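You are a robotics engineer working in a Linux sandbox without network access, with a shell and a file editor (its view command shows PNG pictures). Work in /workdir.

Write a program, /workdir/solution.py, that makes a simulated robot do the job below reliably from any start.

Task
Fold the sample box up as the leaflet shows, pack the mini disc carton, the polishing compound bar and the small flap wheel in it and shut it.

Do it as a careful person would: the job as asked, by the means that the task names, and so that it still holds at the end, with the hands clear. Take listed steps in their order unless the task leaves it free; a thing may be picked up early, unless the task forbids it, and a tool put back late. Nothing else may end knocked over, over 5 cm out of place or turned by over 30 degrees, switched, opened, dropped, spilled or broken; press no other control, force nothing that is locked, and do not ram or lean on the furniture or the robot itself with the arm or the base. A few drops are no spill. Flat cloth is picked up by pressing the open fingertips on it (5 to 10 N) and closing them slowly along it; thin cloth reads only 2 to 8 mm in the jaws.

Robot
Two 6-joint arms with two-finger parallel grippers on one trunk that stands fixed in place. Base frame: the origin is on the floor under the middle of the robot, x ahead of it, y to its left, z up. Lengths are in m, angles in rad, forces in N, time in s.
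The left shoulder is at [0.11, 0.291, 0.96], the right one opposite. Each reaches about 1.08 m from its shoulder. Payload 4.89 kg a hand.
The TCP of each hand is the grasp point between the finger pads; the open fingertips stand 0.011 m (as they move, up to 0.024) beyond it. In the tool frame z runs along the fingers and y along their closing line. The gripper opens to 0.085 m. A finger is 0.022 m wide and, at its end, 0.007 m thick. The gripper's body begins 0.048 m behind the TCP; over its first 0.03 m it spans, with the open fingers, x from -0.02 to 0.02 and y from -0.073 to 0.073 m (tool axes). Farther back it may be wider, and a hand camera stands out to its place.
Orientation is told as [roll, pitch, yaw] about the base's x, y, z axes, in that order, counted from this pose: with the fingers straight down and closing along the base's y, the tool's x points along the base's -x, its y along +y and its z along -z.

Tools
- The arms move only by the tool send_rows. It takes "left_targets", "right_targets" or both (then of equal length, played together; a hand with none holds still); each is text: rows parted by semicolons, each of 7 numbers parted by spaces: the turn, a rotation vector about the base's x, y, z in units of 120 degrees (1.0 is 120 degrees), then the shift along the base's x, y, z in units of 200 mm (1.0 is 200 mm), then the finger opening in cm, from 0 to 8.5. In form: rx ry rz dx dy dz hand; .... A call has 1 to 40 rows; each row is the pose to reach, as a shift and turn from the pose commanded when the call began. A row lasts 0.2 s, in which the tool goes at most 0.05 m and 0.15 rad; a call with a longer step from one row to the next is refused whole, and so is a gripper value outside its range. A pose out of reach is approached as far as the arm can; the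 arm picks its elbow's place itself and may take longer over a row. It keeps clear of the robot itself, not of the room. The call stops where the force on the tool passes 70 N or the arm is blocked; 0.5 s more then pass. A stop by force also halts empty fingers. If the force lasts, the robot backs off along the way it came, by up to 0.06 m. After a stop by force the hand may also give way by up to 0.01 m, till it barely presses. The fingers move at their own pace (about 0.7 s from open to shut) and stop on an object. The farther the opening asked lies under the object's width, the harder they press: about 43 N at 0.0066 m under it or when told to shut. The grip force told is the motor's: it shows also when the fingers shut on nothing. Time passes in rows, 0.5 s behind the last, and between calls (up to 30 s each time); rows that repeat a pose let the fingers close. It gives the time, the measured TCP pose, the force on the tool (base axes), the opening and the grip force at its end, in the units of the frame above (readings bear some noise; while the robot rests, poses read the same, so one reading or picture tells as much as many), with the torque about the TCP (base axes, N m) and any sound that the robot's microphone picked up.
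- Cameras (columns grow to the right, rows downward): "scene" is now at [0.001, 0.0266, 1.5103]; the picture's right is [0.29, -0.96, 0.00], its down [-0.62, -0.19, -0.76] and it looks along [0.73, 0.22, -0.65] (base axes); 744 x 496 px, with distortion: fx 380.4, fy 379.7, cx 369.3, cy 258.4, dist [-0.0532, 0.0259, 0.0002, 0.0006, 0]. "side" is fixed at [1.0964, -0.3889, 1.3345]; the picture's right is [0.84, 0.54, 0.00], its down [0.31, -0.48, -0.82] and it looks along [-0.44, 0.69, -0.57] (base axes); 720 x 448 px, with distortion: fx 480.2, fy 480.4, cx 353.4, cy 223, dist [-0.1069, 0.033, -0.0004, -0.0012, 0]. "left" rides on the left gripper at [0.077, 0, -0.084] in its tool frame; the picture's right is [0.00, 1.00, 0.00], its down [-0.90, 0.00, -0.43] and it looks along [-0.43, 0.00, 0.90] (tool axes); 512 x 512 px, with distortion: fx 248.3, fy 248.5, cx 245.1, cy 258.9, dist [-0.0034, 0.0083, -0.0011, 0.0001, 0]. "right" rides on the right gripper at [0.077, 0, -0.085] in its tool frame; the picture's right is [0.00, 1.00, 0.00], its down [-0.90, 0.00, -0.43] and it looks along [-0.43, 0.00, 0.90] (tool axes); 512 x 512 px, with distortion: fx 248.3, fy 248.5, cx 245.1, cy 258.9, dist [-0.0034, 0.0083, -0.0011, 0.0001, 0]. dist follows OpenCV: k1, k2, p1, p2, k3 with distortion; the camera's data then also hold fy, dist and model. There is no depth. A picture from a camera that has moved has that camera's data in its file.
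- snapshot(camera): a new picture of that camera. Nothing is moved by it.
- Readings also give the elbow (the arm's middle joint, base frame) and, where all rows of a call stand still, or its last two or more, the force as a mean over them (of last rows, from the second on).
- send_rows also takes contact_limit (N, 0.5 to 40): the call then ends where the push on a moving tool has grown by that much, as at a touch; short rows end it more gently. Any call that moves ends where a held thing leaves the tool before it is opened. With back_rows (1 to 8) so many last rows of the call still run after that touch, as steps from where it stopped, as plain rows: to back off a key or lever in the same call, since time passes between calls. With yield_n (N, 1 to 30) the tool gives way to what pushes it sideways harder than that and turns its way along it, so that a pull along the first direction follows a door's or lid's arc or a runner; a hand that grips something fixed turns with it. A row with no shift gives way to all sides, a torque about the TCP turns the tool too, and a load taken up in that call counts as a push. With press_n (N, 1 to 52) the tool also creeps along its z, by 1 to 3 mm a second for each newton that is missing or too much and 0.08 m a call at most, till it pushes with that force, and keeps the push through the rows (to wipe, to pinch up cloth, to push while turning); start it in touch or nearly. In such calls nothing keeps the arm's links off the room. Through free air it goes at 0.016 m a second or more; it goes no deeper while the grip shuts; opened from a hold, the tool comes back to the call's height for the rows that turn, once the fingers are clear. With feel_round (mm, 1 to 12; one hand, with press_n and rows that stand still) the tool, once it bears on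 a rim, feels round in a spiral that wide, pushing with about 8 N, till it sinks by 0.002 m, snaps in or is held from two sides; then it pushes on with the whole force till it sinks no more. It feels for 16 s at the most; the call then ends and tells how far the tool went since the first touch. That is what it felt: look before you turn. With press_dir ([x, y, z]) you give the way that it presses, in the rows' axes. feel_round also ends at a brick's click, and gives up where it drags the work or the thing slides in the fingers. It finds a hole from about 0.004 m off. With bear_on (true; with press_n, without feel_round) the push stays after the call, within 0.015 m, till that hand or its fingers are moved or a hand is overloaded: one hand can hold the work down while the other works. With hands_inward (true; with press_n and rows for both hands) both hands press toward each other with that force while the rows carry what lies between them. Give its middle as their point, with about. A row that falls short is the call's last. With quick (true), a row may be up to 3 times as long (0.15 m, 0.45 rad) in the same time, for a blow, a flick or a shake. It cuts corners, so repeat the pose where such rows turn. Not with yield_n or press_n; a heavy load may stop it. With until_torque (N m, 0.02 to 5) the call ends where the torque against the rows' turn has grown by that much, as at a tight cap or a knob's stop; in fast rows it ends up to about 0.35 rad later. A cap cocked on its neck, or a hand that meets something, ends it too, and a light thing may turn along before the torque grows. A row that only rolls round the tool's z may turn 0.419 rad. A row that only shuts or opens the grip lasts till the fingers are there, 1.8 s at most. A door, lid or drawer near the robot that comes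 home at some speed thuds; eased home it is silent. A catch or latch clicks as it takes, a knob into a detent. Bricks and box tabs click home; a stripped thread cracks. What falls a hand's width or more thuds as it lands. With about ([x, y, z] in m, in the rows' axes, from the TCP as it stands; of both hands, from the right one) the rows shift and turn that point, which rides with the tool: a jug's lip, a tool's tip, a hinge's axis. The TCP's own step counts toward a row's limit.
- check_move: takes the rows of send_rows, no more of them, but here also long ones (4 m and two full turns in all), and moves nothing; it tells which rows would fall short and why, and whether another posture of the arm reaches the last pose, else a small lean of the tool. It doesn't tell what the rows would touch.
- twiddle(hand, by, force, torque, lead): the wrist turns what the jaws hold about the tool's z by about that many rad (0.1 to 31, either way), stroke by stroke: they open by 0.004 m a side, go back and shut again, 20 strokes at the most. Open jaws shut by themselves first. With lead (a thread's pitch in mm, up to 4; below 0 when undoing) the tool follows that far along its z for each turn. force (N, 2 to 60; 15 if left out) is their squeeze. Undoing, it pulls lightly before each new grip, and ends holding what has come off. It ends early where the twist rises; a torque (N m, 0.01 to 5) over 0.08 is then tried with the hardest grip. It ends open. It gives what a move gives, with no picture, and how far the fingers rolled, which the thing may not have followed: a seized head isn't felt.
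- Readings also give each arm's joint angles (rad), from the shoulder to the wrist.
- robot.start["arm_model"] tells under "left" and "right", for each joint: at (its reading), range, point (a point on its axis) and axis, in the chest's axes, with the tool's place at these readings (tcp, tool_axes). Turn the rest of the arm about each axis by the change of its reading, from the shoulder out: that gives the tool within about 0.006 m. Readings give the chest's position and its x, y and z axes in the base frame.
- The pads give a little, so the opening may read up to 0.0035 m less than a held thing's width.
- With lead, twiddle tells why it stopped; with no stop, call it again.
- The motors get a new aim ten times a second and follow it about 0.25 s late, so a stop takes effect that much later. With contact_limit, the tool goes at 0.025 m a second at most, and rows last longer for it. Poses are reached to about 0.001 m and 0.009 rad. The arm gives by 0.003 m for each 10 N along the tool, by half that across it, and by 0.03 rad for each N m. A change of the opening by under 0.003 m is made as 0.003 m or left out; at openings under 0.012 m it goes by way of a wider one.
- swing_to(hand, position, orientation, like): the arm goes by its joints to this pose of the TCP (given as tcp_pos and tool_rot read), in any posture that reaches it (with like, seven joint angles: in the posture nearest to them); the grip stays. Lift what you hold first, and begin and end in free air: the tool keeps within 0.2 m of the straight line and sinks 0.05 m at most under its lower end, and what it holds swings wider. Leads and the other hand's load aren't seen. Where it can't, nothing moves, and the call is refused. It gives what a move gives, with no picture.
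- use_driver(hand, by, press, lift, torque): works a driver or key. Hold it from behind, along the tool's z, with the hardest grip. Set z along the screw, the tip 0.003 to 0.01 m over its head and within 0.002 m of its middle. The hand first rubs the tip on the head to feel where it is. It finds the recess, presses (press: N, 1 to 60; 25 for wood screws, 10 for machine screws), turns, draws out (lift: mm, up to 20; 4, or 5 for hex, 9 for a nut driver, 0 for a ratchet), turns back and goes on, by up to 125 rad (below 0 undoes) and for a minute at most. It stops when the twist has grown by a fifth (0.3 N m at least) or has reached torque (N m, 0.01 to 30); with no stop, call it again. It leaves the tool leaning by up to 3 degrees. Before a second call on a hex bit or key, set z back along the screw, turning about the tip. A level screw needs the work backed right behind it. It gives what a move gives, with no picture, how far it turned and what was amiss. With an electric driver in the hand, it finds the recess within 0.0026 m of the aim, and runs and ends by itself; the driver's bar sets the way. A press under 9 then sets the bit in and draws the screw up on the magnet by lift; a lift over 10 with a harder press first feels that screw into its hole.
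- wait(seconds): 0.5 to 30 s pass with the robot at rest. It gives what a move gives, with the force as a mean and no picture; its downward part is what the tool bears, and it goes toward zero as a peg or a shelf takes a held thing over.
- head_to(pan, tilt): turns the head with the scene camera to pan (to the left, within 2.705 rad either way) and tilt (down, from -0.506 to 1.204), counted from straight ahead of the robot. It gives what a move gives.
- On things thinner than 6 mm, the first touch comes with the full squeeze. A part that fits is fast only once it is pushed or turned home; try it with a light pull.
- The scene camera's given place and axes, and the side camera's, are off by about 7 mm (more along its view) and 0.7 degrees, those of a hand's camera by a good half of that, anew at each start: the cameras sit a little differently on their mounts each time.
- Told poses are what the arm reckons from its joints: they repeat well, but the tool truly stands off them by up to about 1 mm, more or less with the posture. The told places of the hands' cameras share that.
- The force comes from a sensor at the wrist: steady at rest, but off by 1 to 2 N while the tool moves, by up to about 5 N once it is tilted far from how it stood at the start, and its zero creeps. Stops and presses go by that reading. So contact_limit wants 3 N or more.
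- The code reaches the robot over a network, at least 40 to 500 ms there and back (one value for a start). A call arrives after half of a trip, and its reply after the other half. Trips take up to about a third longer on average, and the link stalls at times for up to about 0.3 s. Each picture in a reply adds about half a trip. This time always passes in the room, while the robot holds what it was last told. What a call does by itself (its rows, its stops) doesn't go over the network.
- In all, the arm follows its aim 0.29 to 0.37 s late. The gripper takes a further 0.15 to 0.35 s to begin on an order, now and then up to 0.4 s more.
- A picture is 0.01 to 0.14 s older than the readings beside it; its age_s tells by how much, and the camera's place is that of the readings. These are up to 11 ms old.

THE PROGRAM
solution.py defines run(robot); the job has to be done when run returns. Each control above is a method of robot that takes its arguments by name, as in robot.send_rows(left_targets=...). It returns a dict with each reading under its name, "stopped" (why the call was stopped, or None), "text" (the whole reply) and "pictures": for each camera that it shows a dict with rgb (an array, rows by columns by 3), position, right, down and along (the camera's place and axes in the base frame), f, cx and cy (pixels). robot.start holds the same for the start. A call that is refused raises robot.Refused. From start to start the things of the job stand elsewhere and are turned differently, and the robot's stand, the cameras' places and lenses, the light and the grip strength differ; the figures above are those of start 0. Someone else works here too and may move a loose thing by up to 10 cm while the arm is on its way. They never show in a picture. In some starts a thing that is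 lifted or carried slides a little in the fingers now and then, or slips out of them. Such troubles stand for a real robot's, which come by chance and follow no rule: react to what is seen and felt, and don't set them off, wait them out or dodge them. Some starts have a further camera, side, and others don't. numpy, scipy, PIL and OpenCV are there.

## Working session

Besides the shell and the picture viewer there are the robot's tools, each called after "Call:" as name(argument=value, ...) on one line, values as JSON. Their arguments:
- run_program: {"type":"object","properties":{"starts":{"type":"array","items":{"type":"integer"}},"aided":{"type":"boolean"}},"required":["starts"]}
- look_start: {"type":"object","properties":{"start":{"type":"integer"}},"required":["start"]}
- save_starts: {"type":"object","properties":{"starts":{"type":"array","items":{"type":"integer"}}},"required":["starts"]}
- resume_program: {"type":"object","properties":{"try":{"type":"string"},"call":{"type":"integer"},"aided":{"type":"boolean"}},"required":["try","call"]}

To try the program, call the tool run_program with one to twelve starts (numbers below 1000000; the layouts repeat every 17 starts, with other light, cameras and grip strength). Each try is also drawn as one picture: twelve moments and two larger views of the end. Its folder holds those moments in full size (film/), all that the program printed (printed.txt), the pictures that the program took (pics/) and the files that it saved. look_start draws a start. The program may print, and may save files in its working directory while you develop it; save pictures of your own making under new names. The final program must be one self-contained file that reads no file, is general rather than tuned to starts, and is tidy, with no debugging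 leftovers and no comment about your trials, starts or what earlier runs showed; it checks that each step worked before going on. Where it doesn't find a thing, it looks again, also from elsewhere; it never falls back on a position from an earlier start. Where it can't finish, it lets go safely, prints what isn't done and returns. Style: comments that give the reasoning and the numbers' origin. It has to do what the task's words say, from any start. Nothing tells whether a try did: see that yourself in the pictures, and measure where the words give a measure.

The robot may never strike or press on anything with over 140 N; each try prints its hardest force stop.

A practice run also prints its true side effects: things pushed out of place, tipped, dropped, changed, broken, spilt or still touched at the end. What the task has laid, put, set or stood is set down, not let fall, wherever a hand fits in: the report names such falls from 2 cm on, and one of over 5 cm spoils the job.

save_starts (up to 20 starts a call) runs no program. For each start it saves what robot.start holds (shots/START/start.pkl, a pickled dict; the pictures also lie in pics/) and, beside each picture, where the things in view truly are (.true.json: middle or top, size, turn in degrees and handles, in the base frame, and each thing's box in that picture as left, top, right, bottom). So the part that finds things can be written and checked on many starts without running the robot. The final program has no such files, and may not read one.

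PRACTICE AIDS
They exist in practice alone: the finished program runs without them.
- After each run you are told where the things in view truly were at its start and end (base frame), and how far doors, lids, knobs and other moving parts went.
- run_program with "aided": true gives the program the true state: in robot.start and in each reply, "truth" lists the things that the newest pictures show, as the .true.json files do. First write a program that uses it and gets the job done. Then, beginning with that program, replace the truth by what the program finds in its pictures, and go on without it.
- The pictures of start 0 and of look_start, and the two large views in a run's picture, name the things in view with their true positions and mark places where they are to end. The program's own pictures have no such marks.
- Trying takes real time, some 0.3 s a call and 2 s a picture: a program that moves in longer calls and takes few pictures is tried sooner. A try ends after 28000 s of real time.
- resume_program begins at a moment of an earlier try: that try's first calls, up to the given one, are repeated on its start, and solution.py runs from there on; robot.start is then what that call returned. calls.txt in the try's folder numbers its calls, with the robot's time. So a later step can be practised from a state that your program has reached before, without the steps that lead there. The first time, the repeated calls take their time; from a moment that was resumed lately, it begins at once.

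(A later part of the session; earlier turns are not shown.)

```bash
cd /workdir; cat src/f_pack.py
```

```text
    # ---- packing

    def look_inside(self, hand):
        self.travel(hand, drawn_in(hand, self.tip((0, -40, 200), attitude(180, -20, 0))))
        return self.look(hand)

    def spot(self, view, sample, middle, half):
        """Look for the sample around middle; it lies on the table or on the box's floor."""
        found = find_sample(view, sample, middle, half)
        if self.in_box(found.centre):
            found = find_sample(view, sample, vec(*found.centre[:2], self.box.centre[2] + CARD / 1000), 0.04)
        self.seen.pop(sample, None)
        if found.score > 0.45:
            self.seen[sample] = found
        return self.seen.get(sample)

    def in_box(self, point):
        return (abs(self.box.local(point)[:2]) < 88).all()

    def survey(self, wanted):
        """Look along the table, and into the box, until the wanted sample is seen."""
        self.park(LEFT)
        for y in (-470, -250, -650, -40):
            self.travel(RIGHT, drawn_in(RIGHT, self.tip((-20, y, 250), attitude(180, -25, 0))))
            view = self.picture(RIGHT)
            for sample in SAMPLES:
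                found = find_sample(view, sample, self.box.world((150, y, 0)), 0.36)
                if found.score > 0.45 and (sample is wanted or sample not in self.seen):
                    self.seen[sample] = found
            if wanted in self.seen:
                return self.seen[wanted]
        raise GiveUp('the %s was not found' % wanted.name)

    @staticmethod
    def jaws(centre, axes, grip, sample):
        """Jaws about the sample's middle, the lower fingertip's corner 5 mm over its stand."""
        width = sample.width / 1000
        drop = finger_length(width) * -axes[2, 2] + 0.011 * abs(axes[2, 0]) + (width / 2 + 0.012) * abs(axes[2, 1])
        # The pads' middle is 5 mm beyond the TCP.
        return Pose(centre + UP * (drop + 0.005) - axes[:, 2] * vec(0.008, 0.008, 0), axes, grip)

    def slot_pose(self, sample, lean, grip):
        return self.jaws(self.box.world((*sample.slot, CARD)), self.box.axes @ attitude(180, -lean), grip, sample)

    def choose_grasp(self, sample):
        """The easiest grasp from which the sample can be set flat into its slot, or None.

        The hand leans about its closing line by the same angle at both ends of the way.
        """
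        found, options = self.seen[sample], []
        walls = rim_points(PANELS['base'].outline * 0.85)[0]
        others = [footprint(other, *self.seen[other][:2]) for other in self.seen if other is not sample]
        rims = [self.box.world(walls)] + [(foot + np.roll(foot, 1, 0)) / 2 for foot in others] + others
        for hand, lean, tilt in itertools.product((RIGHT, LEFT), (15, 22, 5), (0, -5, 5, -10, 10)):
            drop = self.slot_pose(sample, lean, 0)
            if not reachable(hand, drop, shifted(drop, UP * 0.13)):
                continue
            for camera in found.yaw + np.arange(0, 360, 15 if sample is WHEEL else period(sample)):
                axes = turn(UP, camera - 180) @ turn((1, 0, 0), tilt) @ attitude(180, -lean)
                pose = self.jaws(found.centre, axes, min(0.085, sample.width / 1000 + 0.022), sample)
                if reachable(hand, pose, shifted(pose, UP * 0.13)):
                    fingers = found.centre + np.outer((-1, 1), axes[:, 1]) * (pose.grip / 2 + 0.006)
                    room = np.linalg.norm((np.vstack(rims)[:, None] - fingers)[..., :2], axis=2).min()
                    cost = (4 * abs(tilt) + abs(lean - 15) + 25 * (hand == LEFT)
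                            + 8 * abs(spare_reach(hand, pose)[1]) + 1e4 * max(0, 0.02 - room))
                    options.append((cost, Grasp(hand, pose, lean)))
        return min(options, key=lambda option: option[0])[1] if options else None

    def rake(self, sample):
        """Slide a sample that lies too far out toward the box, with a fingertip on its top."""
        centre = self.seen[sample].centre
        way = unit(self.box.world((60, -220, 0)) - centre) * 0.09
        for lean, hand in itertools.product((30, 40), (RIGHT, LEFT)):
            toward = heading(SHOULDER[hand] - centre) - self.box.yaw
            pose = self.corner(self.box.local(centre + UP * SAMPLE_HEIGHT),
                               turn(UP, toward - 180) @ attitude(180, -lean))
            if reachable(hand, pose, shifted(pose, way), shifted(pose, UP * 0.12)):
                self.park(OTHER[hand])
                self.touch(hand, pose)
                self.arms.go(hand, shifted(self.arms.aim[hand], way), step=0.012, press_n=6, press_dir=[0, 0, -1])
                self.rise(hand)
                self.spot(self.picture(hand), sample, centre + way, 0.12)
                return
        raise GiveUp('the %s lies out of reach' % sample.name)

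    def holds(self, hand, sample):
        """The pads give by up to 3.5 mm; empty jaws go on to the opening asked."""
        return -0.005 < self.arms.opening(hand) - sample.width / 1000 < 0.004

    def pick(self, sample):
        """Come down on the sample in two stages, looking at each; the grasp, if it holds."""
        grasp, height = self.choose_grasp(sample), 0.12
        for _ in range(5):
            if not grasp:
                self.rake(sample)
                return None
            hand, before = grasp.hand, self.seen[sample]
            if height > 0.1:
                self.park(OTHER[hand])
                self.travel(hand, shifted(grasp.pose, UP * height))
            else:
                self.arms.go(hand, *[shifted(grasp.pose, UP * height)] * 3)
            now = self.spot(self.picture(hand), sample, before.centre, 0.14)
            if not now:
                return None
            shift, swing = now.centre - before.centre, wrap(now.yaw - before.yaw, period(sample))
            if np.linalg.norm(shift) > 0.025 or abs(swing) > 12:
                grasp, height = self.choose_grasp(sample), 0.12
                continue
            grasp = grasp._replace(pose=self.jaws(now.centre, turn(UP, swing) @ grasp.pose.axes, grasp.pose.grip, sample))
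            if height < 0.1:
                break
            height = 0.04
        else:
            return None
        self.arms.go(hand, shifted(grasp.pose, UP * 0.025))
        if not self.arms.feel(hand, grasp.pose, 0, force=6):
            self.arms.go(hand, grasp.pose._replace(grip=sample.width / 1000 - 0.008))
            if self.holds(hand, sample):
                return grasp
            self.arms.go(hand, grasp.pose)
        self.rise(hand)
        return None

    def put(self, sample, grasp):
        """Carry the sample low over the table, lift it over the wall and set it down."""
        hand, start = grasp.hand, self.arms.aim[grasp.hand]
        drop = self.slot_pose(sample, grasp.lean, start.grip)
        path = [shifted(drop, UP * 0.066), shifted(drop, UP * 0.012)]
        if self.in_box(start.place):
            path.insert(0, shifted(start, UP * 0.066))
        else:
            before_box = shifted(drop, self.box.axes @ vec(0.03, -0.17 - sample.slot[1] / 1000, 0))
            path[:0] = [shifted(start, UP * 0.035), shifted(before_box, UP * 0.035), shifted(before_box, UP * 0.066)]
        for pose in path:
            self.arms.go(hand, pose, step=0.025)
            if not self.holds(hand, sample):
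                break
        else:
            self.arms.feel(hand, shifted(drop, -UP * 0.006), drop.place[2] + 0.002)
        self.arms.go(hand, self.arms.aim[hand]._replace(grip=sample.width / 1000 + 0.008))
        view = self.look_inside(hand)
        for other in SAMPLES[:SAMPLES.index(sample) + 1]:
            self.spot(view, other, self.box.world((0, 0, 0)), 0.1)

    def packed(self, sample):
        """In its slot, and clear of where the wings and the flap come down."""
        found = self.seen[sample]
        corners = self.box.local(footprint(sample, found.centre, found.yaw))
        return (np.linalg.norm(self.box.local(found.centre)[:2] - sample.slot) < 12
                and (abs(corners[:, :2] - (0, 6)) < (76, 70)).all())

    def pack(self):
        for sample in SAMPLES:
            for _ in range(7):
                if sample not in self.seen:
                    self.survey(sample)
                if self.packed(sample):
                    break
                grasp = self.pick(sample)
                if grasp:
                    self.put(sample, grasp)
            else:
                raise GiveUp('the %s could not be packed' % sample.name)
        self.stand_by(LEFT, RIGHT)

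    # ---- the lid

    def posed(self, name, along, back, lid, flap=FLAP.aim):
        """The point that far from the panel's hinge, and its axes, with the lid's hinges so."""
        box, panel = self.box.copy(), PANELS[name]
        box.angle.update({'back wall': back, 'lid': lid, 'flap': flap})
        rot, shift = box.frames()[name]
        return rot @ (panel.hinge + panel.outward * along) + shift, rot

    def on_outside(self, axes, *where):
        """The pose that sets the shut tip's leading edge on the panel's outer face."""
        point, rot = self.posed(*where)
        corners = TIP_CORNERS @ axes.T
        lead = corners[np.argsort(corners @ rot[:, 2])[-2:]].mean(0)
        return self.tip(point - rot[:, 2] * CARD / 2 - lead, axes)

    def raise_lid(self):
        """Lift the lid by its flap until the back wall's crease sets and leaves a gap below."""
        def pinch(back, lid, grip=0.0):
            point, rot = self.posed('flap', 38, back, lid)
            return Pose(self.box.world(point), self.box.axes @ rot @ turn((1, 0, 0), -90) @ DOWN, grip)

        def drawn_back(pose):
            return shifted(pose, -pose.axes[:, 2] * 0.05)

        self.hold(ON_WALL_TOP)
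        self.travel(LEFT, drawn_back(pinch(0, 0, 0.04)))
        self.arms.go(LEFT, pinch(0, 0, 0.04), step=0.02)
        self.arms.go(LEFT, pinch(0, 0))
        self.arms.go(LEFT, *(pinch(b, min(2 * b, 8)) for b in range(5, 61, 5)), step=0.03)
        self.arms.wait(3)
        self.arms.go(LEFT, *(pinch(b, (b - 20) / 5) for b in range(55, 19, -5)), step=0.03)
        self.arms.go(LEFT, pinch(20, 0, 0.03))
        self.arms.go(LEFT, drawn_back(pinch(20, 0, 0.03)))
        self.box.expect('back wall', 20, 4)
        self.box.expect('lid', -1, 3)

    def tuck_lid(self):
        """The left finger brings the lid over; the right one steers the flap inside the front wall."""
        behind, before = attitude(90, 0, 35), attitude(270, -15, -20)

        def lid(along, back, angle):
            return self.on_outside(behind, 'lid', along, back, angle)

        def flap(along, angle, bend):
            return self.on_outside(before, 'flap', along, 90, angle, bend)

        self.hold(ON_WALL_TOP)
        self.travel(LEFT, self.tip((0, 360, 150), behind))
        self.arms.go(LEFT, self.tip((0, 350, 12), behind), self.tip((0, 285, 9), behind), step=0.03)
        self.arms.go(LEFT, *(lid(145, b, min(b / 3, 16)) for b in range(10, 91, 10)),
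                     *(lid(156 - 0.7 * a, 90, a) for a in (30, 45, 55, 60)), step=0.02)
        # Close to the hinge the finger pushes more down than forward, so the box stays put.
        self.arms.go(LEFT, lid(80, 90, 59), lid(45, 90, 60), step=0.01)
        pinned, self.held = self.arms.aim[RIGHT], None
        self.arms.go(RIGHT, *(shifted(pinned, self.box.axes @ by / 1000) for by in vec((0, -3, 16), (0, -25, 20))),
                     step=0.01)
        self.arms.settle(RIGHT)
        self.arms.go(RIGHT, self.corner((0, -115, 110), before, 1), step=0.02)
        # The flap's edge passes the wall's top at 75 degrees, and must be bent by 97 for that.
        # Up to 12 degrees of the bend asked are lost as the back wall and the arm give.
        for bend in (114, 122, 130):
            self.arms.go(LEFT, lid(45, 90, 65), step=0.003)
            self.arms.go(RIGHT, flap(27, 65, 56), flap(27, 65, 85), flap(27, 65, bend), step=0.005)
            angles = np.arange(66, 79.1, 1)
            self.arms.move({LEFT: [lid(45, 90, a) for a in angles],
                            RIGHT: [flap(27 - 0.65 * (a - 65), a, bend) for a in angles]})
            self.arms.go(RIGHT, shifted(self.arms.aim[RIGHT], self.box.axes @ vec(0, -0.016, 0.004)), step=0.004)
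            self.arms.go(RIGHT, self.tip((0, -120, 110), before))
            # An early stop means that the flap stands on the wall instead of inside it.
            self.arms.go(LEFT, lid(45, 90, 93), step=0.002, contact_limit=10)
            if self.arms.aim[LEFT].place[2] < lid(45, 90, 87).place[2]:
                self.arms.wait(8)
                break
        self.arms.go(LEFT, lid(45, 90, 80), self.tip((0, 130, 100), behind), step=0.01)
        for name, angle in (('back wall', 88), ('lid', 93), ('flap', 85)):
            self.box.expect(name, angle, 2)
        self.stand_by(LEFT, RIGHT)

    def shut(self):
        self.raise_lid()
        for _ in range(3):
            self.tuck_lid()
            view = self.look_inside(RIGHT)
            if (read_angle(view, self.box, 'lid', np.arange(60, 100, 1.5))[0] > 87
                    and find_sample(view, CARTON, self.seen[CARTON].centre, 0.03).score < 0.45):
                return
            # Unless the flap holds it, the lid springs half open.
            for name, angle in (('back wall', 50), ('lid', 54), ('flap', FLAP.aim)):
                self.box.expect(name, angle, 6)
        raise GiveUp('the lid does not stay shut')

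    def let_go(self):
        """Set down whatever a hand holds and take both hands away."""
        for hand in (LEFT, RIGHT):
            pose = self.arms.aim[hand]
            if self.box and self.arms.opening(hand) > pose.grip + 0.003 > 0.02:
                self.arms.feel(hand, shifted(pose, -UP * 0.15), 0)
                self.arms.go(hand, self.arms.aim[hand]._replace(grip=pose.grip + 0.016))
        if self.box:
            self.park(LEFT, RIGHT)


STEPS = (('finding the flat box', Job.find_blank),
         ('laying it along the table\'s edge', Job.place_blank),
         ('folding up the sides', Job.fold_sides),
         ('folding in the ears', Job.fold_ears),
         ('locking the front wall', Job.fold_front),
         ('folding the wings and the flap', Job.fold_wings),
         ('packing the samples', Job.pack),
         ('shutting the lid', Job.shut))


def run(robot):
    job = Job(robot)
    for number, (_, step) in enumerate(STEPS):
        try:
            step(job)
        except (GiveUp, robot.Refused) as reason:
            print('Stopped: %s.\nNot done: %s.' % (reason, ', '.join(what for what, _ in STEPS[number:])))
            break
    else:
        print('The box is folded, packed and shut.')
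    job.let_go()
```

```bash
cd /workdir; cat src/b_view.py src/c_items.py
```

```text
# ---------------------------------------------------------------- pictures

class View:
    """A picture and its camera.  Colours are log ratios taken against the green table
    top in the same picture, which removes the camera's brightness and cast."""

    def __init__(self, camera, picture, tint=(-0.21, -0.16)):
        self.camera = camera
        self.told_eye = vec(*picture['position'])
        self.told_axes = np.array([picture['right'], picture['down'], picture['along']], float)
        self.lens = np.array([[picture['f'], 0, picture['cx']],
                              [0, picture.get('fy', picture['f']), picture['cy']], [0, 0, 1.0]])
        self.dist = vec(*picture.get('dist', [0] * 5))
        self.remount(np.zeros(6))
        logs = np.log(cv2.GaussianBlur(picture['rgb'].astype(np.float32), (0, 0), 0.8) + 6)
        red, blue = logs[..., 0] - logs[..., 1], logs[..., 2] - logs[..., 1]
        self.light = logs[..., 1].copy()
        green = (red < -0.09) & (red > -0.35) & (blue < -0.04) & (self.light > np.log(50))
        if green.sum() > 1500:
            tint = np.median(red[green]), np.median(blue[green])
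        self.tint = tint
        self.red, self.blue = red - np.float32(tint[0]), blue - np.float32(tint[1])
        # Red over blue is 0 on the table, about 0.22 on the floor and 0.46 on the card.
        self.warm = self.red - self.blue
        lit = self.light > np.log(35)
        self.card = lit & (self.warm > 0.35) & (self.warm < 0.85) & (self.red > 0.27)
        self.table = lit & (abs(self.red) < 0.1) & (abs(self.blue) < 0.11)

    def remount(self, mount):
        """Correct the told place by a shift (m) and a turn (rad) in the camera's own axes."""
        self.eye = self.told_eye + mount[:3] @ self.told_axes
        self.axes = Rotation.from_rotvec(mount[3:]).as_matrix().T @ self.told_axes

    def project(self, points):
        """Pixels of world points; those behind or far beside the camera land far outside."""
        c = (np.asarray(points, float) - self.eye) @ self.axes.T
        depth = np.maximum(c[..., 2], 1e-3)
        x, y = np.clip(c[..., 0] / depth, -2, 2), np.clip(c[..., 1] / depth, -2, 2)
        k1, k2, p1, p2, k3 = self.dist
        r2 = x * x + y * y
        gain = 1 + r2 * (k1 + r2 * (k2 + r2 * k3))
        bent = np.stack([x * gain + 2 * p1 * x * y + p2 * (r2 + 2 * x * x),
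                         y * gain + 2 * p2 * x * y + p1 * (r2 + 2 * y * y)], -1)
        pixels = bent * self.lens.diagonal()[:2] + self.lens[:2, 2]
        return np.where((c[..., 2:] > 0.02) & (r2[..., None] < 3.5), pixels, -1e4)

    def on_level(self, pixels, z):
        """Where the rays through these pixels meet the level z."""
        flat = cv2.undistortPoints(np.asarray(pixels, float).reshape(-1, 1, 2), self.lens, self.dist)
        rays = np.c_[flat.reshape(-1, 2), np.ones(len(flat))] @ self.axes
        return self.eye + rays * ((z - self.eye[2]) / np.minimum(rays[:, 2:], -1e-3))

    def shows(self, pixels, margin=3):
        height, width = self.light.shape
        return ((pixels > margin) & (pixels < vec(width, height) - 1 - margin)).all(-1)

    @staticmethod
    def read(image, pixels):
        """Interpolated values of the image at an (n, m, 2) array of pixels; 0 outside."""
        if not pixels.size:
            return np.zeros(pixels.shape[:2], np.float32)
        return cv2.remap(np.asarray(image, np.float32), pixels.astype(np.float32), None,
                         cv2.INTER_LINEAR)

    def from_above(self, image, middle, half, cell):
        """The image laid on the level of middle: rows run along world y, columns along x."""
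        steps = np.arange(-half, half + cell / 2, cell)
        x, y = np.meshgrid(middle[0] + steps, middle[1] + steps)
        return self.read(image, self.project(np.stack([x, y, np.full_like(x, middle[2])], -1)))


Edges = namedtuple('Edges', 'point pixel across gradient panel outer')


def visible_edges(view, box, chosen=dict.fromkeys(PANELS, slice(None))):
    """The chosen rim points (panel -> index) that the card does not hide from the camera.

    across is the picture's direction out of the panel, gradient the pixels that the
    edge moves that way per metre, and outer tells that no card lies behind the edge.
    """
    frames, eye = box.frames(), box.local(view.eye)
    points, planes, panels = [], [], []
    for name, index in chosen.items():
        rot, shift = frames[name]
        rim, outward = RIMS[name][0][index] @ rot.T + shift, RIMS[name][1][index] @ rot.T
        plane = unit(np.cross(np.cross(outward, rot[:, 2]), rim - eye))
        plane *= np.where((plane * outward).sum(1) < 0, -1, 1)[:, None]
        # Of the card's two faces, the one that stands out farther makes the contour.
        points.append(rim + np.tanh(4 * plane @ rot[:, 2])[:, None] * rot[:, 2] * CARD / 2)
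        planes.append(plane)
        panels += [name] * len(rim)
    points, planes = np.vstack(points), np.vstack(planes)
    world, normals = box.world(points), planes @ box.axes.T
    pixels = view.project(world)
    step = view.project(world + normals * 1e-3) - pixels
    gain = np.maximum(np.linalg.norm(step, axis=1, keepdims=True), 1e-6)
    distance = np.linalg.norm(points - eye, axis=1)
    behind = box.first_hit(eye, points + planes * 0.3)
    keep = view.shows(pixels, 5) & ((behind - 1) * distance > -2.5)
    outer = np.isinf(behind)
    for aside in (2, 5):
        outer &= np.isinf(box.first_hit(eye, points + planes * aside))
    parts = world, pixels, step / gain, normals * gain * 1e3, np.array(panels), outer
    return Edges(*(part[keep] for part in parts))


def match_contour(view, edges, reach):
    """For each edge point the offset (px) at which the card ends, and whether one was found."""
    offsets = np.arange(-reach - 3, reach + 3.1, 0.5)
    pixels = edges.pixel[:, None] + edges.across[:, None] * offsets[:, None]
    warm, light = view.read(view.warm, pixels), view.read(view.light, pixels)
    inner, beyond = warm[:, :-12], warm[:, 12:]
    drop = warm[:, 4:-8] - warm[:, 8:-4]
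    # A dark thing beyond the card is a finger in front of it, not its edge.
    real = ((inner > 0.33) & (inner - beyond > 0.14) & (light[:, 12:] > light[:, :-12] - 1.0)
            & view.shows(pixels[:, :-12], 0) & view.shows(pixels[:, 12:], 0))
    rank = np.where(real, drop / (1 + (offsets[6:-6] / reach) ** 2), 0)
    best, rows = rank.argmax(1), np.arange(len(rank))
    # The edge lies at the middle of the fall in warmth around the best place.
    around = best[:, None] + 6 + np.arange(-4, 5)
    fall = np.maximum(warm[rows[:, None], around - 1] - warm[rows[:, None], around + 1], 1e-4) ** 2
    return (fall * offsets[around]).sum(1) / fall.sum(1), rank[rows, best] > 0.06


def fit_box(views, box, mounts=None, reaches=(12, 12, 7, 4, 3)):
    """Fit the box's place and its loose hinges to the card's contour in the views.

    With mounts (camera -> correction) those cameras' mounts are fitted too.  Returns
    the fitted box and the share of the contour in plain view that agrees with it.
    """
    start, box, cameras = box, box.copy(), list(mounts or ())
    # The priors hold what a picture cannot tell.  The mounts' come from the robot's data.
    spread = np.r_[0.01, 0.01, np.radians([3] + [box.spread[name] for name in HINGES]),
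                   np.tile([0.004] * 3 + [0.008] * 3, len(cameras))]
    agree = 0.0
    for reach in reaches:
        frames, rows, misses, plain = box.frames(), [], [], 0
        for view in views:
            if view.camera in cameras:
                view.remount(mounts[view.camera])
            edges = visible_edges(view, box)
            edges = Edges(*(part[edges.outer] for part in edges))
            miss, found = match_contour(view, edges, reach)
            beside = edges.pixel[:, None] + edges.across[:, None] * vec(-4, 4)[:, None]
            clear = view.read(view.card | view.table, beside).min(1) > 0.5
            plain += (clear | found & (abs(miss) < 1.5)).sum()
            g, p = edges.gradient[found], edges.point[found]
            columns = [g[:, 0], g[:, 1], np.cross(p - box.centre, g)[:, 2]]
            for name in HINGES:
                panel, (rot, shift) = PANELS[name], frames[name]
                axis = box.axes @ rot @ np.cross(panel.outward, UP)
                moved = np.isin(edges.panel[found], [n for n in HINGES if name in lineage(n)])
                columns.append(moved * (np.cross(p - box.world(rot @ panel.hinge + shift), g) @ axis))
            for camera in cameras:
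                own = -1.0 * (camera == view.camera)
                columns += [*(own * g @ view.axes.T).T,
                            *(own * np.cross(p - view.eye, g) @ view.axes.T).T]
            rows.append(np.stack(columns, 1))
            misses.append(miss[found])
        rows, misses = np.vstack(rows), np.concatenate(misses)
        if len(misses) < 25:
            return start, 0.0
        gone = np.concatenate([(box.centre - start.centre)[:2], np.radians(
            [box.yaw - start.yaw] + [box.angle[name] - start.angle[name] for name in HINGES]),
            *(mounts[camera] for camera in cameras)])
        left = misses
        for scale in (reach, reach / 2, reach / 4, reach / 4):
            # Neighbouring points share their errors, so each counts as good to 2 px only.
            weight = 0.25 / (1 + (left / scale) ** 2) ** 2
            step = np.linalg.solve(rows.T * weight @ rows + np.diag(spread ** -2.0),
                                   rows.T * weight @ misses - gone / spread ** 2)
            left = misses - rows @ step
        box.centre[:2] += step[:2]
        box.yaw += np.degrees(step[2])
        for k, name in enumerate(HINGES):
            box.angle[name] += np.degrees(step[3 + k])
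        for camera, change in zip(cameras, step[3 + len(HINGES):].reshape(-1, 6)):
            mounts[camera] = mounts[camera] + change
        agree = (abs(left) < 1.5).sum() / max(plain, 50)
    return box, agree


def read_angle(view, box, name, angles):
    """The one of these angles at which the panel's rim is seen best, and how well (-1 to 1).

    A cut edge shows its flutes, and a standing panel is much darker than flat card, so
    the rim is a line of contrast even against card.  Points behind a finger count nothing.
    """
    trial, panel, scores = box.copy(), PANELS[name], []
    contrast = cv2.morphologyEx(view.light, cv2.MORPH_GRADIENT, np.ones((3, 3), np.uint8))
    contrast = np.maximum(contrast, cv2.morphologyEx(view.warm, cv2.MORPH_GRADIENT, np.ones((3, 3), np.uint8)))
    brown, lit = view.warm > 0.33, view.light > np.log(45)
    free = (RIMS[name][0] - panel.hinge) @ panel.outward > 8
    for angle in angles:
        trial.angle[name] = angle
        edges = visible_edges(view, trial, {name: free})
        pixels = edges.pixel[:, None] + edges.across[:, None] * vec(-4, -2, -1, 0, 4)[:, None]
        card, plain = view.read(brown, pixels) > 0.5, view.read(brown | lit, pixels).min(1) > 0.5
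        strength = np.clip(view.read(contrast, pixels)[:, 1:4].mean(1) / 0.3, 0, 1)
        wrong = ~card[:, :2].any(1) | edges.outer & card[:, 4]
        scores.append((np.where(wrong, -0.7, strength - 0.25) * plain).sum() / (plain.sum() + 0.3 * free.sum()))
    scores = np.convolve(np.pad(scores, 1, 'edge'), (0.25, 0.5, 0.25), 'valid')
    return float(angles[scores.argmax()]), scores.max()


def search_box(view, box, half, yaws):
    """Slide and turn the box's outline over the picture; return the best box and its score."""
    cell, size = 0.005, 80
    seen = view.from_above(view.card * 1.0 - view.table, box.centre, half + size * cell, cell)
    best, best_score = box, -1.0
    for yaw in yaws:
        trial = box.copy()
        trial.yaw = yaw
        shape = np.zeros((2 * size + 1,) * 2, np.uint8)
        for name, (rot, shift) in trial.frames().items():
            outline = PANELS[name].outline
            corners = trial.world(np.c_[outline, np.zeros(len(outline))] @ rot.T + shift)
            rays = corners - view.eye
            ground = view.eye + rays * (box.centre[2] - view.eye[2]) / np.minimum(rays[:, 2:], -0.03)
            cells = (ground - box.centre)[:, :2] / cell + size
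            cv2.fillConvexPoly(shape, np.round(cells * 8).astype(np.int32), 1, shift=3)
        pattern = 2.0 * shape.astype(np.float32) - cv2.dilate(shape, np.ones((11, 11), np.uint8))
        scores = cv2.matchTemplate(seen, pattern, cv2.TM_CCORR) / abs(pattern).sum()
        _, score, _, spot = cv2.minMaxLoc(scores)
        if score > best_score:
            trial.centre[:2] += vec(*spot) * cell - half
            best, best_score = trial, score
    return best, best_score


Table = namedtuple('Table', 'yaw edge left_end')


def find_table(view, z):
    """The green top's near edge: the heading into the table, its distance and its left end."""
    middle, half, cell = vec(0.8, 0, z), 1.1, 0.005
    green = (view.from_above(view.table, middle, half, cell) > 0.5).astype(np.uint8)
    green = cv2.morphologyEx(green, cv2.MORPH_OPEN, np.ones((4, 4), np.uint8))
    card = (view.from_above(view.card, middle, half, cell) > 0.5).astype(np.uint8)
    count, labels = cv2.connectedComponents(cv2.dilate(green | card, np.ones((5, 5), np.uint8)))
    sizes = np.bincount(labels[green > 0], minlength=count)
    if sizes.max() * cell ** 2 < 0.05:
        return None
    top = green * (labels == sizes.argmax())
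    rim = top - cv2.erode(top, np.ones((3, 3), np.uint8))
    points = np.argwhere(rim)[:, ::-1] * cell - half + middle[:2]

    def support(yaw):
        depth = points @ vec(cos(yaw), sin(yaw))
        edge = np.percentile(depth, 1)
        return (abs(depth - edge - 0.002) < 0.006).sum() * (edge > 0.25), yaw, edge

    _, yaw, edge = max(support(yaw) for yaw in np.arange(-70, 70.1, 0.5))
    return Table(yaw, edge, np.percentile(points @ vec(-sin(yaw), cos(yaw)), 98))


# ---------------------------------------------------------------- the samples

Sample = namedtuple('Sample', 'name length width slot')
Found = namedtuple('Found', 'centre yaw score')
SAMPLE_HEIGHT = 0.02
# Sizes in mm.  The slots leave the jaws room beside each sample, and keep all of them
# clear of the wings and the flap that come down along the walls.
BAR = Sample('polishing compound bar', 85, 36, (0, 46))
CARTON = Sample('mini disc carton', 55, 55, (33, -20))
WHEEL = Sample('small flap wheel', 50, 50, (-33, -20))
SAMPLES = (CARTON, BAR, WHEEL)


def period(sample):
    """The turn after which the sample looks the same again."""
    return 1 if sample is WHEEL else 90 if sample is CARTON else 180


def footprint(sample, centre, yaw):
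    """The sample's outline on its stand, in world points; its length lies along yaw."""
    if sample is WHEEL:
        around = np.arange(0, 360, 20)
        outline = np.c_[cos(around), sin(around), 0 * around]
    else:
        outline = vec((1, 1, 0), (-1, 1, 0), (-1, -1, 0), (1, -1, 0))
    return centre + outline * vec(sample.length, sample.width, 0) / 2000 @ turn(UP, yaw).T


def sample_colours(view, sample):
    """Pixels of the sample's telling colour, and pixels of its second colour."""
    def ramp(image, low, high):
        return np.clip((image - low) / (high - low), 0, 1)

    yellow = ramp(view.warm, 0.62, 0.85) * (view.red > 0.3) * (view.red < 0.75)
    if sample is CARTON:
        return yellow, 0 * yellow
    if sample is WHEEL:
        return ramp(-view.warm, 0.12, 0.3) * (view.blue > 0.15), yellow
    # The bar is a deeper green than the table and bears white print.
    usual = cv2.medianBlur((view.light * 40).astype(np.uint8), 71) / 40
    white = ramp(view.light - usual, 0.04, 0.15) * (abs(view.warm) < 0.22)
    return ramp(-view.red, 0.04, 0.14) * (view.blue < 0.12), white


def find_sample(view, sample, middle, half):
    """The best match of the sample's silhouette within half (m) of middle, on that level."""
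    key, second = sample_colours(view, sample)

    def silhouette(centre, extent, cell):
        # The second colour counts only near the telling one; glare can whiten most of the bar.
        own, other = (view.from_above(image, centre, extent, cell) for image in (key, second))
        span = 2 * int((0.05 if sample is BAR else 0.015) / cell) + 1
        sure = cv2.morphologyEx((own > 0.5).astype(np.uint8), cv2.MORPH_OPEN, np.ones((2, 2), np.uint8))
        return np.maximum(own, other * cv2.dilate(sure, np.ones((span, span), np.uint8)))

    # Blobs of the sample's size stand out against their surroundings.
    coarse = silhouette(middle + UP * SAMPLE_HEIGHT / 2, half + 0.16, 0.004)
    blobs = (cv2.GaussianBlur(coarse, (0, 0), 5) - 1.5 * cv2.GaussianBlur(coarse, (0, 0), 16))[40:-40, 40:-40].copy()
    best, cell, size, slide = Found(middle, 0.0, 0.0), 0.0015, 60, 0.03
    for _ in range(3):
        _, height, _, spot = cv2.minMaxLoc(blobs)
        if height < 0.02:
            break
        cv2.circle(blobs, spot, 14, 0, -1)
        guess = middle + vec(*(vec(*spot) * 0.004 - half), 0)
        seen = cv2.morphologyEx(silhouette(guess, slide + size * cell, cell), cv2.MORPH_CLOSE, np.ones((7, 7)))
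        for yaw in np.arange(0, period(sample), 3):
            foot = footprint(sample, guess, yaw)
            top = view.eye + (foot + UP * SAMPLE_HEIGHT - view.eye) / (
                1 - SAMPLE_HEIGHT / (view.eye[2] - guess[2]))
            cells = (np.vstack([foot, top]) - guess)[:, :2] / cell + size
            shape = np.zeros((2 * size + 1,) * 2, np.uint8)
            cv2.fillConvexPoly(shape, cv2.convexHull(np.round(cells * 8).astype(np.int32)), 1, shift=3)
            pattern = 2.0 * shape.astype(np.float32) - cv2.dilate(shape, np.ones((13, 13), np.uint8))
            scores = cv2.matchTemplate(seen, pattern, cv2.TM_CCORR) / shape.sum()
            _, score, _, spot = cv2.minMaxLoc(cv2.GaussianBlur(scores, (0, 0), 1))
            if score > best.score:
                best = Found(guess + vec(*(vec(*spot) * cell - slide), 0), float(yaw), score)
    return best
```

```bash
cd /workdir; cat dry.py; cat build.py; cat dbg.py; cat exp.py | head -80
```

```text
import sys,glob,pickle,inspect,json
exec(''.join(open(f).read() for f in sorted(glob.glob('src/?_*.py'))))
import kin
from lib import flatpose
def things(i):
    T={}
    for f in glob.glob(f'shots/{i}/pics/*.true.json'):
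        d=json.load(open(f))
        for t in (d if isinstance(d,list) else d['things']): T[t['name']]=t
    return T
LOG={}
def where():
    fr=[f for f in inspect.stack(0) if f.filename=='<string>' and f.function not in('go','move','travel','rise','<module>','run','feel','touch')]
    loc=lambda f:f.frame.f_locals
    name=next((loc(f).get('name') or getattr(loc(f).get('sample'),'name',None) for f in fr if loc(f).get('name') or loc(f).get('sample')),'')
    return '/'.join(f.function for f in fr[::-1])+' '+str(name)
class DArms(Arms):
    def settle(s,*h):
        if s.aim[LEFT].place is None: Arms.settle(s,*h)
    def wait(s,t): pass
    def force(s,h): return np.zeros(3)
    def move(s,paths,step=0.04,**o):
        rows={h:s.between(s.aim[h],p,max(step,0.02)) for h,p in paths.items()}
        n=max(map(len,rows.values())); w=where(); e=LOG.setdefault(w,[9,'',0,'',9,''])
        for k in range(n):
            for h,r in rows.items():
                s.aim[h]=r[min(k,len(r)-1)]
                sp,q=spare_reach(h,s.aim[h])
                if sp<e[0]: e[0:2]=sp,h[0]
                if abs(q)>e[2]: e[2:4]=abs(q),h[0]
            if k%2==0 or k==n-1:
                c=kin.clearance(s.aim[LEFT],s.aim[RIGHT])
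                if c[0]<e[4]: e[4:6]=c[0],c[1]+'-'+c[2]
        return True
    def feel(s,h,pose,expected,force=5):
        if expected==0: s.go(h,pose); return False
        s.go(h,pose._replace(place=vec(*pose.place[:2],expected-0.0015))); return True
class R: 
    Refused=KeyError
def dry(i):
    LOG.clear()
    r=R(); r.start=pickle.load(open(f'shots/{i}/start.pkl','rb')); T=things(i)
    c,y=flatpose({'truth':list(T.values())})
    class D(Job):
        def picture(s,c): return None
        def look(s,h): pass
        def measure(s,h,n,*a,**k): return s.box.angle[n]
        def refine_table(s,v): pass
        def holds(s,h,x): return True
        def spot(s,h,sample,m,half):
            s.seen[sample]=Found(vec(*m[:2],0.74),s.seen[sample].yaw if not s.in_box(m) else s.box.yaw,1); return s.seen[sample]
        def find_blank(s):
            tb=find_table(View('scene',r.start['pictures']['scene']),0.74); s.table=tb._replace(edge=tb.edge+0.015); s.box=Box(c,np.degrees(y))
    g=globals(); keep=g['fit_box'],g['search_box'],g['find_sample']
    g['fit_box']=lambda v,b,*a:(b,1.0); g['search_box']=lambda v,b,*a:(b,1.0)
    g['find_sample']=lambda v,S,m,h:Found(vec(*T[S.name]['centre'][:2],0.74),T[S.name]['yaw'],1.0)
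    j=D(r); j.arms=DArms(r)
    cg=j.choose_grasp
    def choose(S):
        x=cg(S); print('   ',S.name[:9],x and (x.hand,x.lean,round(np.degrees(np.arcsin(x.pose.axes[2,1])))),end=''); return x
    j.choose_grasp=choose
    print('start',i,end='')
    try:
        for _,st in STEPS: getattr(j,st.__name__)()
        j.let_go()
    except GiveUp as e: print('GIVEUP',e)
    print()
    g['fit_box'],g['search_box'],g['find_sample']=keep
    for w,e in LOG.items():
        if e[0]<0.006 or e[2]>2.85 or e[4]<0.004: print('  %-55s'%w[-55:],'slack %.3f%s'%tuple(e[:2]) if e[0]<0.006 else '','q6 %.2f%s'%tuple(e[2:4]) if e[2]>2.85 else '','clear %.3f %s'%tuple(e[4:]) if e[4]<0.004 else '')
for i in sys.argv[1:]: dry(int(i))
import sys,glob
src=''.join(open(f).read() for f in sorted(glob.glob('/workdir/src/?_*.py')))
open('/workdir/final.py','w').write(src)
if len(sys.argv)>1 and sys.argv[1]=='final': open('/workdir/solution.py','w').write(src)
else:
    opts=dict(a.split('=') for a in sys.argv[1:])
    open('/workdir/solution.py','w').write(src+'\n\nOPTS=%r\n'%opts+open('/workdir/dbg.py').read())
import sys,pickle,time,traceback,os
sys.path.insert(0,'/workdir')
import lib as _lib
def _n(name): return name.replace('near','left').replace('far','right').replace(' wing',' lid wing') if name!='flap' else 'lid flap'
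class _Count:
    def __init__(s,r): s.r=r; s.start=r.start; s.Refused=r.Refused; s.calls=0; s.truth=_lib.truth(r.start); s.t=0; s.note=''; s.pic=None
    def __getattr__(s,n):
        f=getattr(s.r,n)
        def g(**k):
            s.calls+=1; x=f(**k); s.truth=_lib.truth(x) or s.truth; s.t=x.get('t',s.t)
            st=x.get('stopped'); far=[q for q in x if 'out of reach' in q]
            if st and 'as was asked' not in st: _log('STOP',st[:160])
            if far: _log('SHORT',far[0][:30],str(x[far[0]])[:120])
            for l in x.get('text','').split('\n'):
                if l.startswith('heard'): _log(l[:80])
            if n=='snapshot': s.pic=x['pictures'][k['camera']]; s.pics.append(s.pic)
            return x
        return g
_J=None; _F=None; _DATA=[]
def _log(*a):
    print('#%d %.0fs'%(_J.robot.calls+int(OPTS.get('base',0)),_J.robot.t),*a,file=_F,flush=True)
def _true():
    T=_J.robot.truth
    if 'sample box' not in T: return None
    A=[(0,0)];B=[T['sample box']['centre'][:2]]
    for n,v in _lib.PIV.items():
        if n in T and (n in('back wall','left side','right side','front wall') or 'lid' in n and all(k in T and abs(T[k]['now'])<2 for k in('back wall','lid'))): A.append(v);B.append(T[n]['pivot'][:2])
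    if len(A)<3: return None
    A=np.array(A)/1000;B=np.array(B);a=A-A.mean(0);b=B-B.mean(0)
    y=np.degrees(np.arctan2((a[:,0]*b[:,1]-a[:,1]*b[:,0]).sum(),(a*b).sum()))
    box=Box(np.r_[B.mean(0)-turn(UP,y)[:2,:2]@A.mean(0),0.74],y)
    for n in HINGES: box.angle[n]=T[_n(n)]['now'] if _n(n) in T else np.nan
    return box
def _state():
    t=_true(); b=_J.box
    if not t or not b: return ''
    return 'err %s %.1f y%.1f | '%(np.round(t.local(b.centre),1).tolist(),wrap(b.yaw-t.yaw),wrap(t.yaw-_J.table.yaw))+' '.join('%s=%.0f'%(_AB.get(n) or ''.join(w[0] for w in n.split()),a) for n,a in t.angle.items() if abs(a)>1.5 and abs(a-_LAST.get(n,0))>1.5 and not _LAST.__setitem__(n,a))
_LAST={}; _IN=[0]
_AB={'front wall':'A','wall top':'B','inner wall':'C','lid':'lid','flap':'flap'}
def _brief(x):
    if isinstance(x,(Sample,Fold)): return x.name
    if isinstance(x,Found): return 'F(%s %.0f %.2f)'%(np.round(_J.box.local(x.centre)[:2]).tolist(),wrap(x.yaw-_J.box.yaw),x.score)
    if isinstance(x,Grasp): return 'G(%s %s %.0f)'%(x.hand,x.lean,np.degrees(np.arcsin(x.pose.axes[2,1])))
    if isinstance(x,Hold): return '%s%s'%(x.hand[0],x.point[:2])
    if isinstance(x,(float,np.floating)): return '%.4g'%x
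    return str(x) if isinstance(x,(str,int,bool,np.bool_)) else ''
def _wrap(name):
    f=getattr(Job,name)
    def g(s,*a,**k):
        before=s.box.copy() if s.box else None; s.robot.pics=getattr(s.robot,'pics',[]); n0=len(s.robot.pics); t0=time.process_time(); c0=s.robot.calls
        _IN[0]+=name=='measure'; r=f(s,*a,**k); extra=''; _IN[0]-=name=='measure'
        if name=='look' and _IN[0]: return r
        for p in s.robot.pics[n0:] if name in KEEP and not (name=='look' and _IN[0]) else ():
            t=_true()
            _DATA.append(dict(tag=name,args=[_brief(x) for x in a],call=s.robot.calls,pic={**p,'rgb':cv2.imencode('.png',np.ascontiguousarray(p['rgb']))[1]},box=before and dict(vars(before)),true=t and dict(vars(t)),mounts=dict(s.mounts),tints=dict(s.tints),things=s.robot.truth))
        if name=='spot' and r and a[1].name in s.robot.truth:
            t=s.robot.truth[a[1].name]; extra='d %s %.0f z%.3f tilt%s'%(np.round((r.centre-t['centre'])[:2]*1000).tolist(),wrap(r.yaw-t['yaw'],period(a[1])),t['centre'][2],t['tilt'])
        if name in('pick','put'): extra='w %s gf %s'%([s.arms.opening(h) for h in(LEFT,RIGHT)],[s.arms.state[h+'_gripper_force'] for h in(LEFT,RIGHT)])
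        if name=='hold':
            if s.robot.calls==c0: return r
            h=a[0].hand; extra='z%.1f'%(s.where(h)[2]+(TIP_CORNERS@s.arms.aim[h].axes.T)[:,2].min()-a[0].point[2])
        if name=='refine_table': extra='%.1f %.3f %.2f'%tuple(s.table)
        _log(name,*filter(None,map(_brief,a)),'->',_brief(r),extra,_state(),'cpu%.1f'%(time.process_time()-t0) if time.process_time()-t0>2.5 else '')
        return r
    setattr(Job,name,g)
KEEP=('look','measure','overview','calibrate','spot','survey','find_blank')
for _name in KEEP+('refine_table','drag','hold','touch','lift_edge','overfold','raise_front','tuck_front','pick','put','rake','raise_lid','tuck_lid'):
    if hasattr(Job,_name): _wrap(_name)
_w=Arms.wait
def _wait(s,t):
    _w(s,t); _log('  dwell',[np.round(s.force(h)@_J.box.axes).tolist() for h in(LEFT,RIGHT)],_state())
Arms.wait=_wait
_run=run
def run(robot):
    global _J,_F,STEPS
    _F=open('log.txt','w'); robot=_Count(robot); robot.pics=[]; first=int(OPTS.get('first',0))
    init=Job.__init__
    def make(s,r):
        global _J
        _J=s; init(s,r)
        if 'load' in OPTS:
            d=pickle.load(open('/workdir/runs/%s/state%d.pkl'%(OPTS['load'],first),'rb'))
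            s.box=Box((0,0,0),0); vars(s.box).update(d['box']); s.table=Table(*d['table']); s.mounts=d['mounts']; s.tints=d['tints']
            for h in s.arms.aim: s.arms.aim[h]=s.arms.aim[h]._replace(grip=0.0)
    Job.__init__=make
    def stage(k,f):
        def g(job):
            if k: pickle.dump(dict(box=dict(vars(job.box)),table=tuple(job.table),mounts=job.mounts,tints=job.tints),open('state%d.pkl'%k,'wb'))
            _log('== STEP',k,f.__name__); getattr(job,STEPNAMES[k])()
        return g
    STEPS=[(w,stage(k,f)) for k,(w,f) in enumerate(STEPS)][first:int(OPTS.get('last',99))+1]
    try:
        if 'exp' in OPTS:
            exec(open('/workdir/exp.py').read(),globals()); j=Job(robot); globals()[OPTS['exp']](j)
        else: _run(robot)
    except Exception: traceback.print_exc(file=_F); traceback.print_exc(limit=-2)
    _LAST.clear(); _log('END',_state()); _F.close(); pickle.dump(_DATA,open('data.pkl','wb'))
STEPNAMES=[{'g':'find_blank'}.get(f.__name__,f.__name__) for _,f in STEPS]
def trace(j,cam='side'):
    mv=Arms.move
    def move(s,paths,*a,**k):
        r=mv(s,paths,*a,**k)
        T=j.robot.truth
        if not all(n in T for n in('lid','lid flap','back wall')): j.robot.snapshot(camera=cam); T=j.robot.truth
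        g=lambda n:T.get(n,{}).get('now',np.nan)
        _log(' '.join('%s%s F%s'%(h[0],j.where(h).round(0)[1:],(s.force(h)@j.box.axes).round(0)[1:]) for h in paths),'b%.0f a%.0f f%.0f w%.0f/%.0f'%(g('back wall'),g('lid'),g('lid flap'),g('left lid wing'),g('right lid wing')),'dY%.1f'%j.box.local(T['sample box']['centre'])[1] if 'sample box' in T else '')
        return r
    Arms.move=move
def shut1(j):
    j.seen={CARTON:None}; trace(j); j.shut()
def shut2(j):
    j.seen={CARTON:None}; j.raise_lid(); j.robot.snapshot(camera='side'); trace(j); j.tuck_lid()
    for p,a in(((-60,-20,170),(180,-25,0)),((-20,-120,110),(270,-15,-35)),((-130,-40,60),(180,-50,0))):
        j.travel(RIGHT, drawn_in(RIGHT, j.tip(p, attitude(*a)))); j.look(RIGHT)
    j.arms.wait(20)
def chk(j,hand,poses):
    r=j.robot.check_move(**{hand+'_targets':'; '.join(j.arms.row_text(hand,p) for p in poses)})
    return r['text'].replace('\n',' | ')
def body1(j):
    j.table=Table(45.0,0.583,0.25); j.box=Box((0,0,0.74),45.0); j.box.centre=j.work_place(); j.park(RIGHT)
    c=j.box.centre.copy(); first=True
    for d in(0,-30,-60):
      j.box.centre=c+j.box.axes@vec(0,d/1000,0)
      for y in(258,225):
        o=[]
        for a in((90,-10,0),(90,0,0),(90,6,0),(270,0,0),(90,0,12),(90,-5,26),(90,0,-10)):
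            t=chk(j,LEFT,[j.tip((-141,y,z),attitude(*a)) for z in(130,40,-2)])
            if first: _log(t); first=False
            import re
            s=re.findall(r'short by ([\d.]+) m',t); o.append('%s:%s'%(a,max(s) if s else '-' if 'short' not in t and 'body' not in t else '?'))
        _log(d,y,*o)
```

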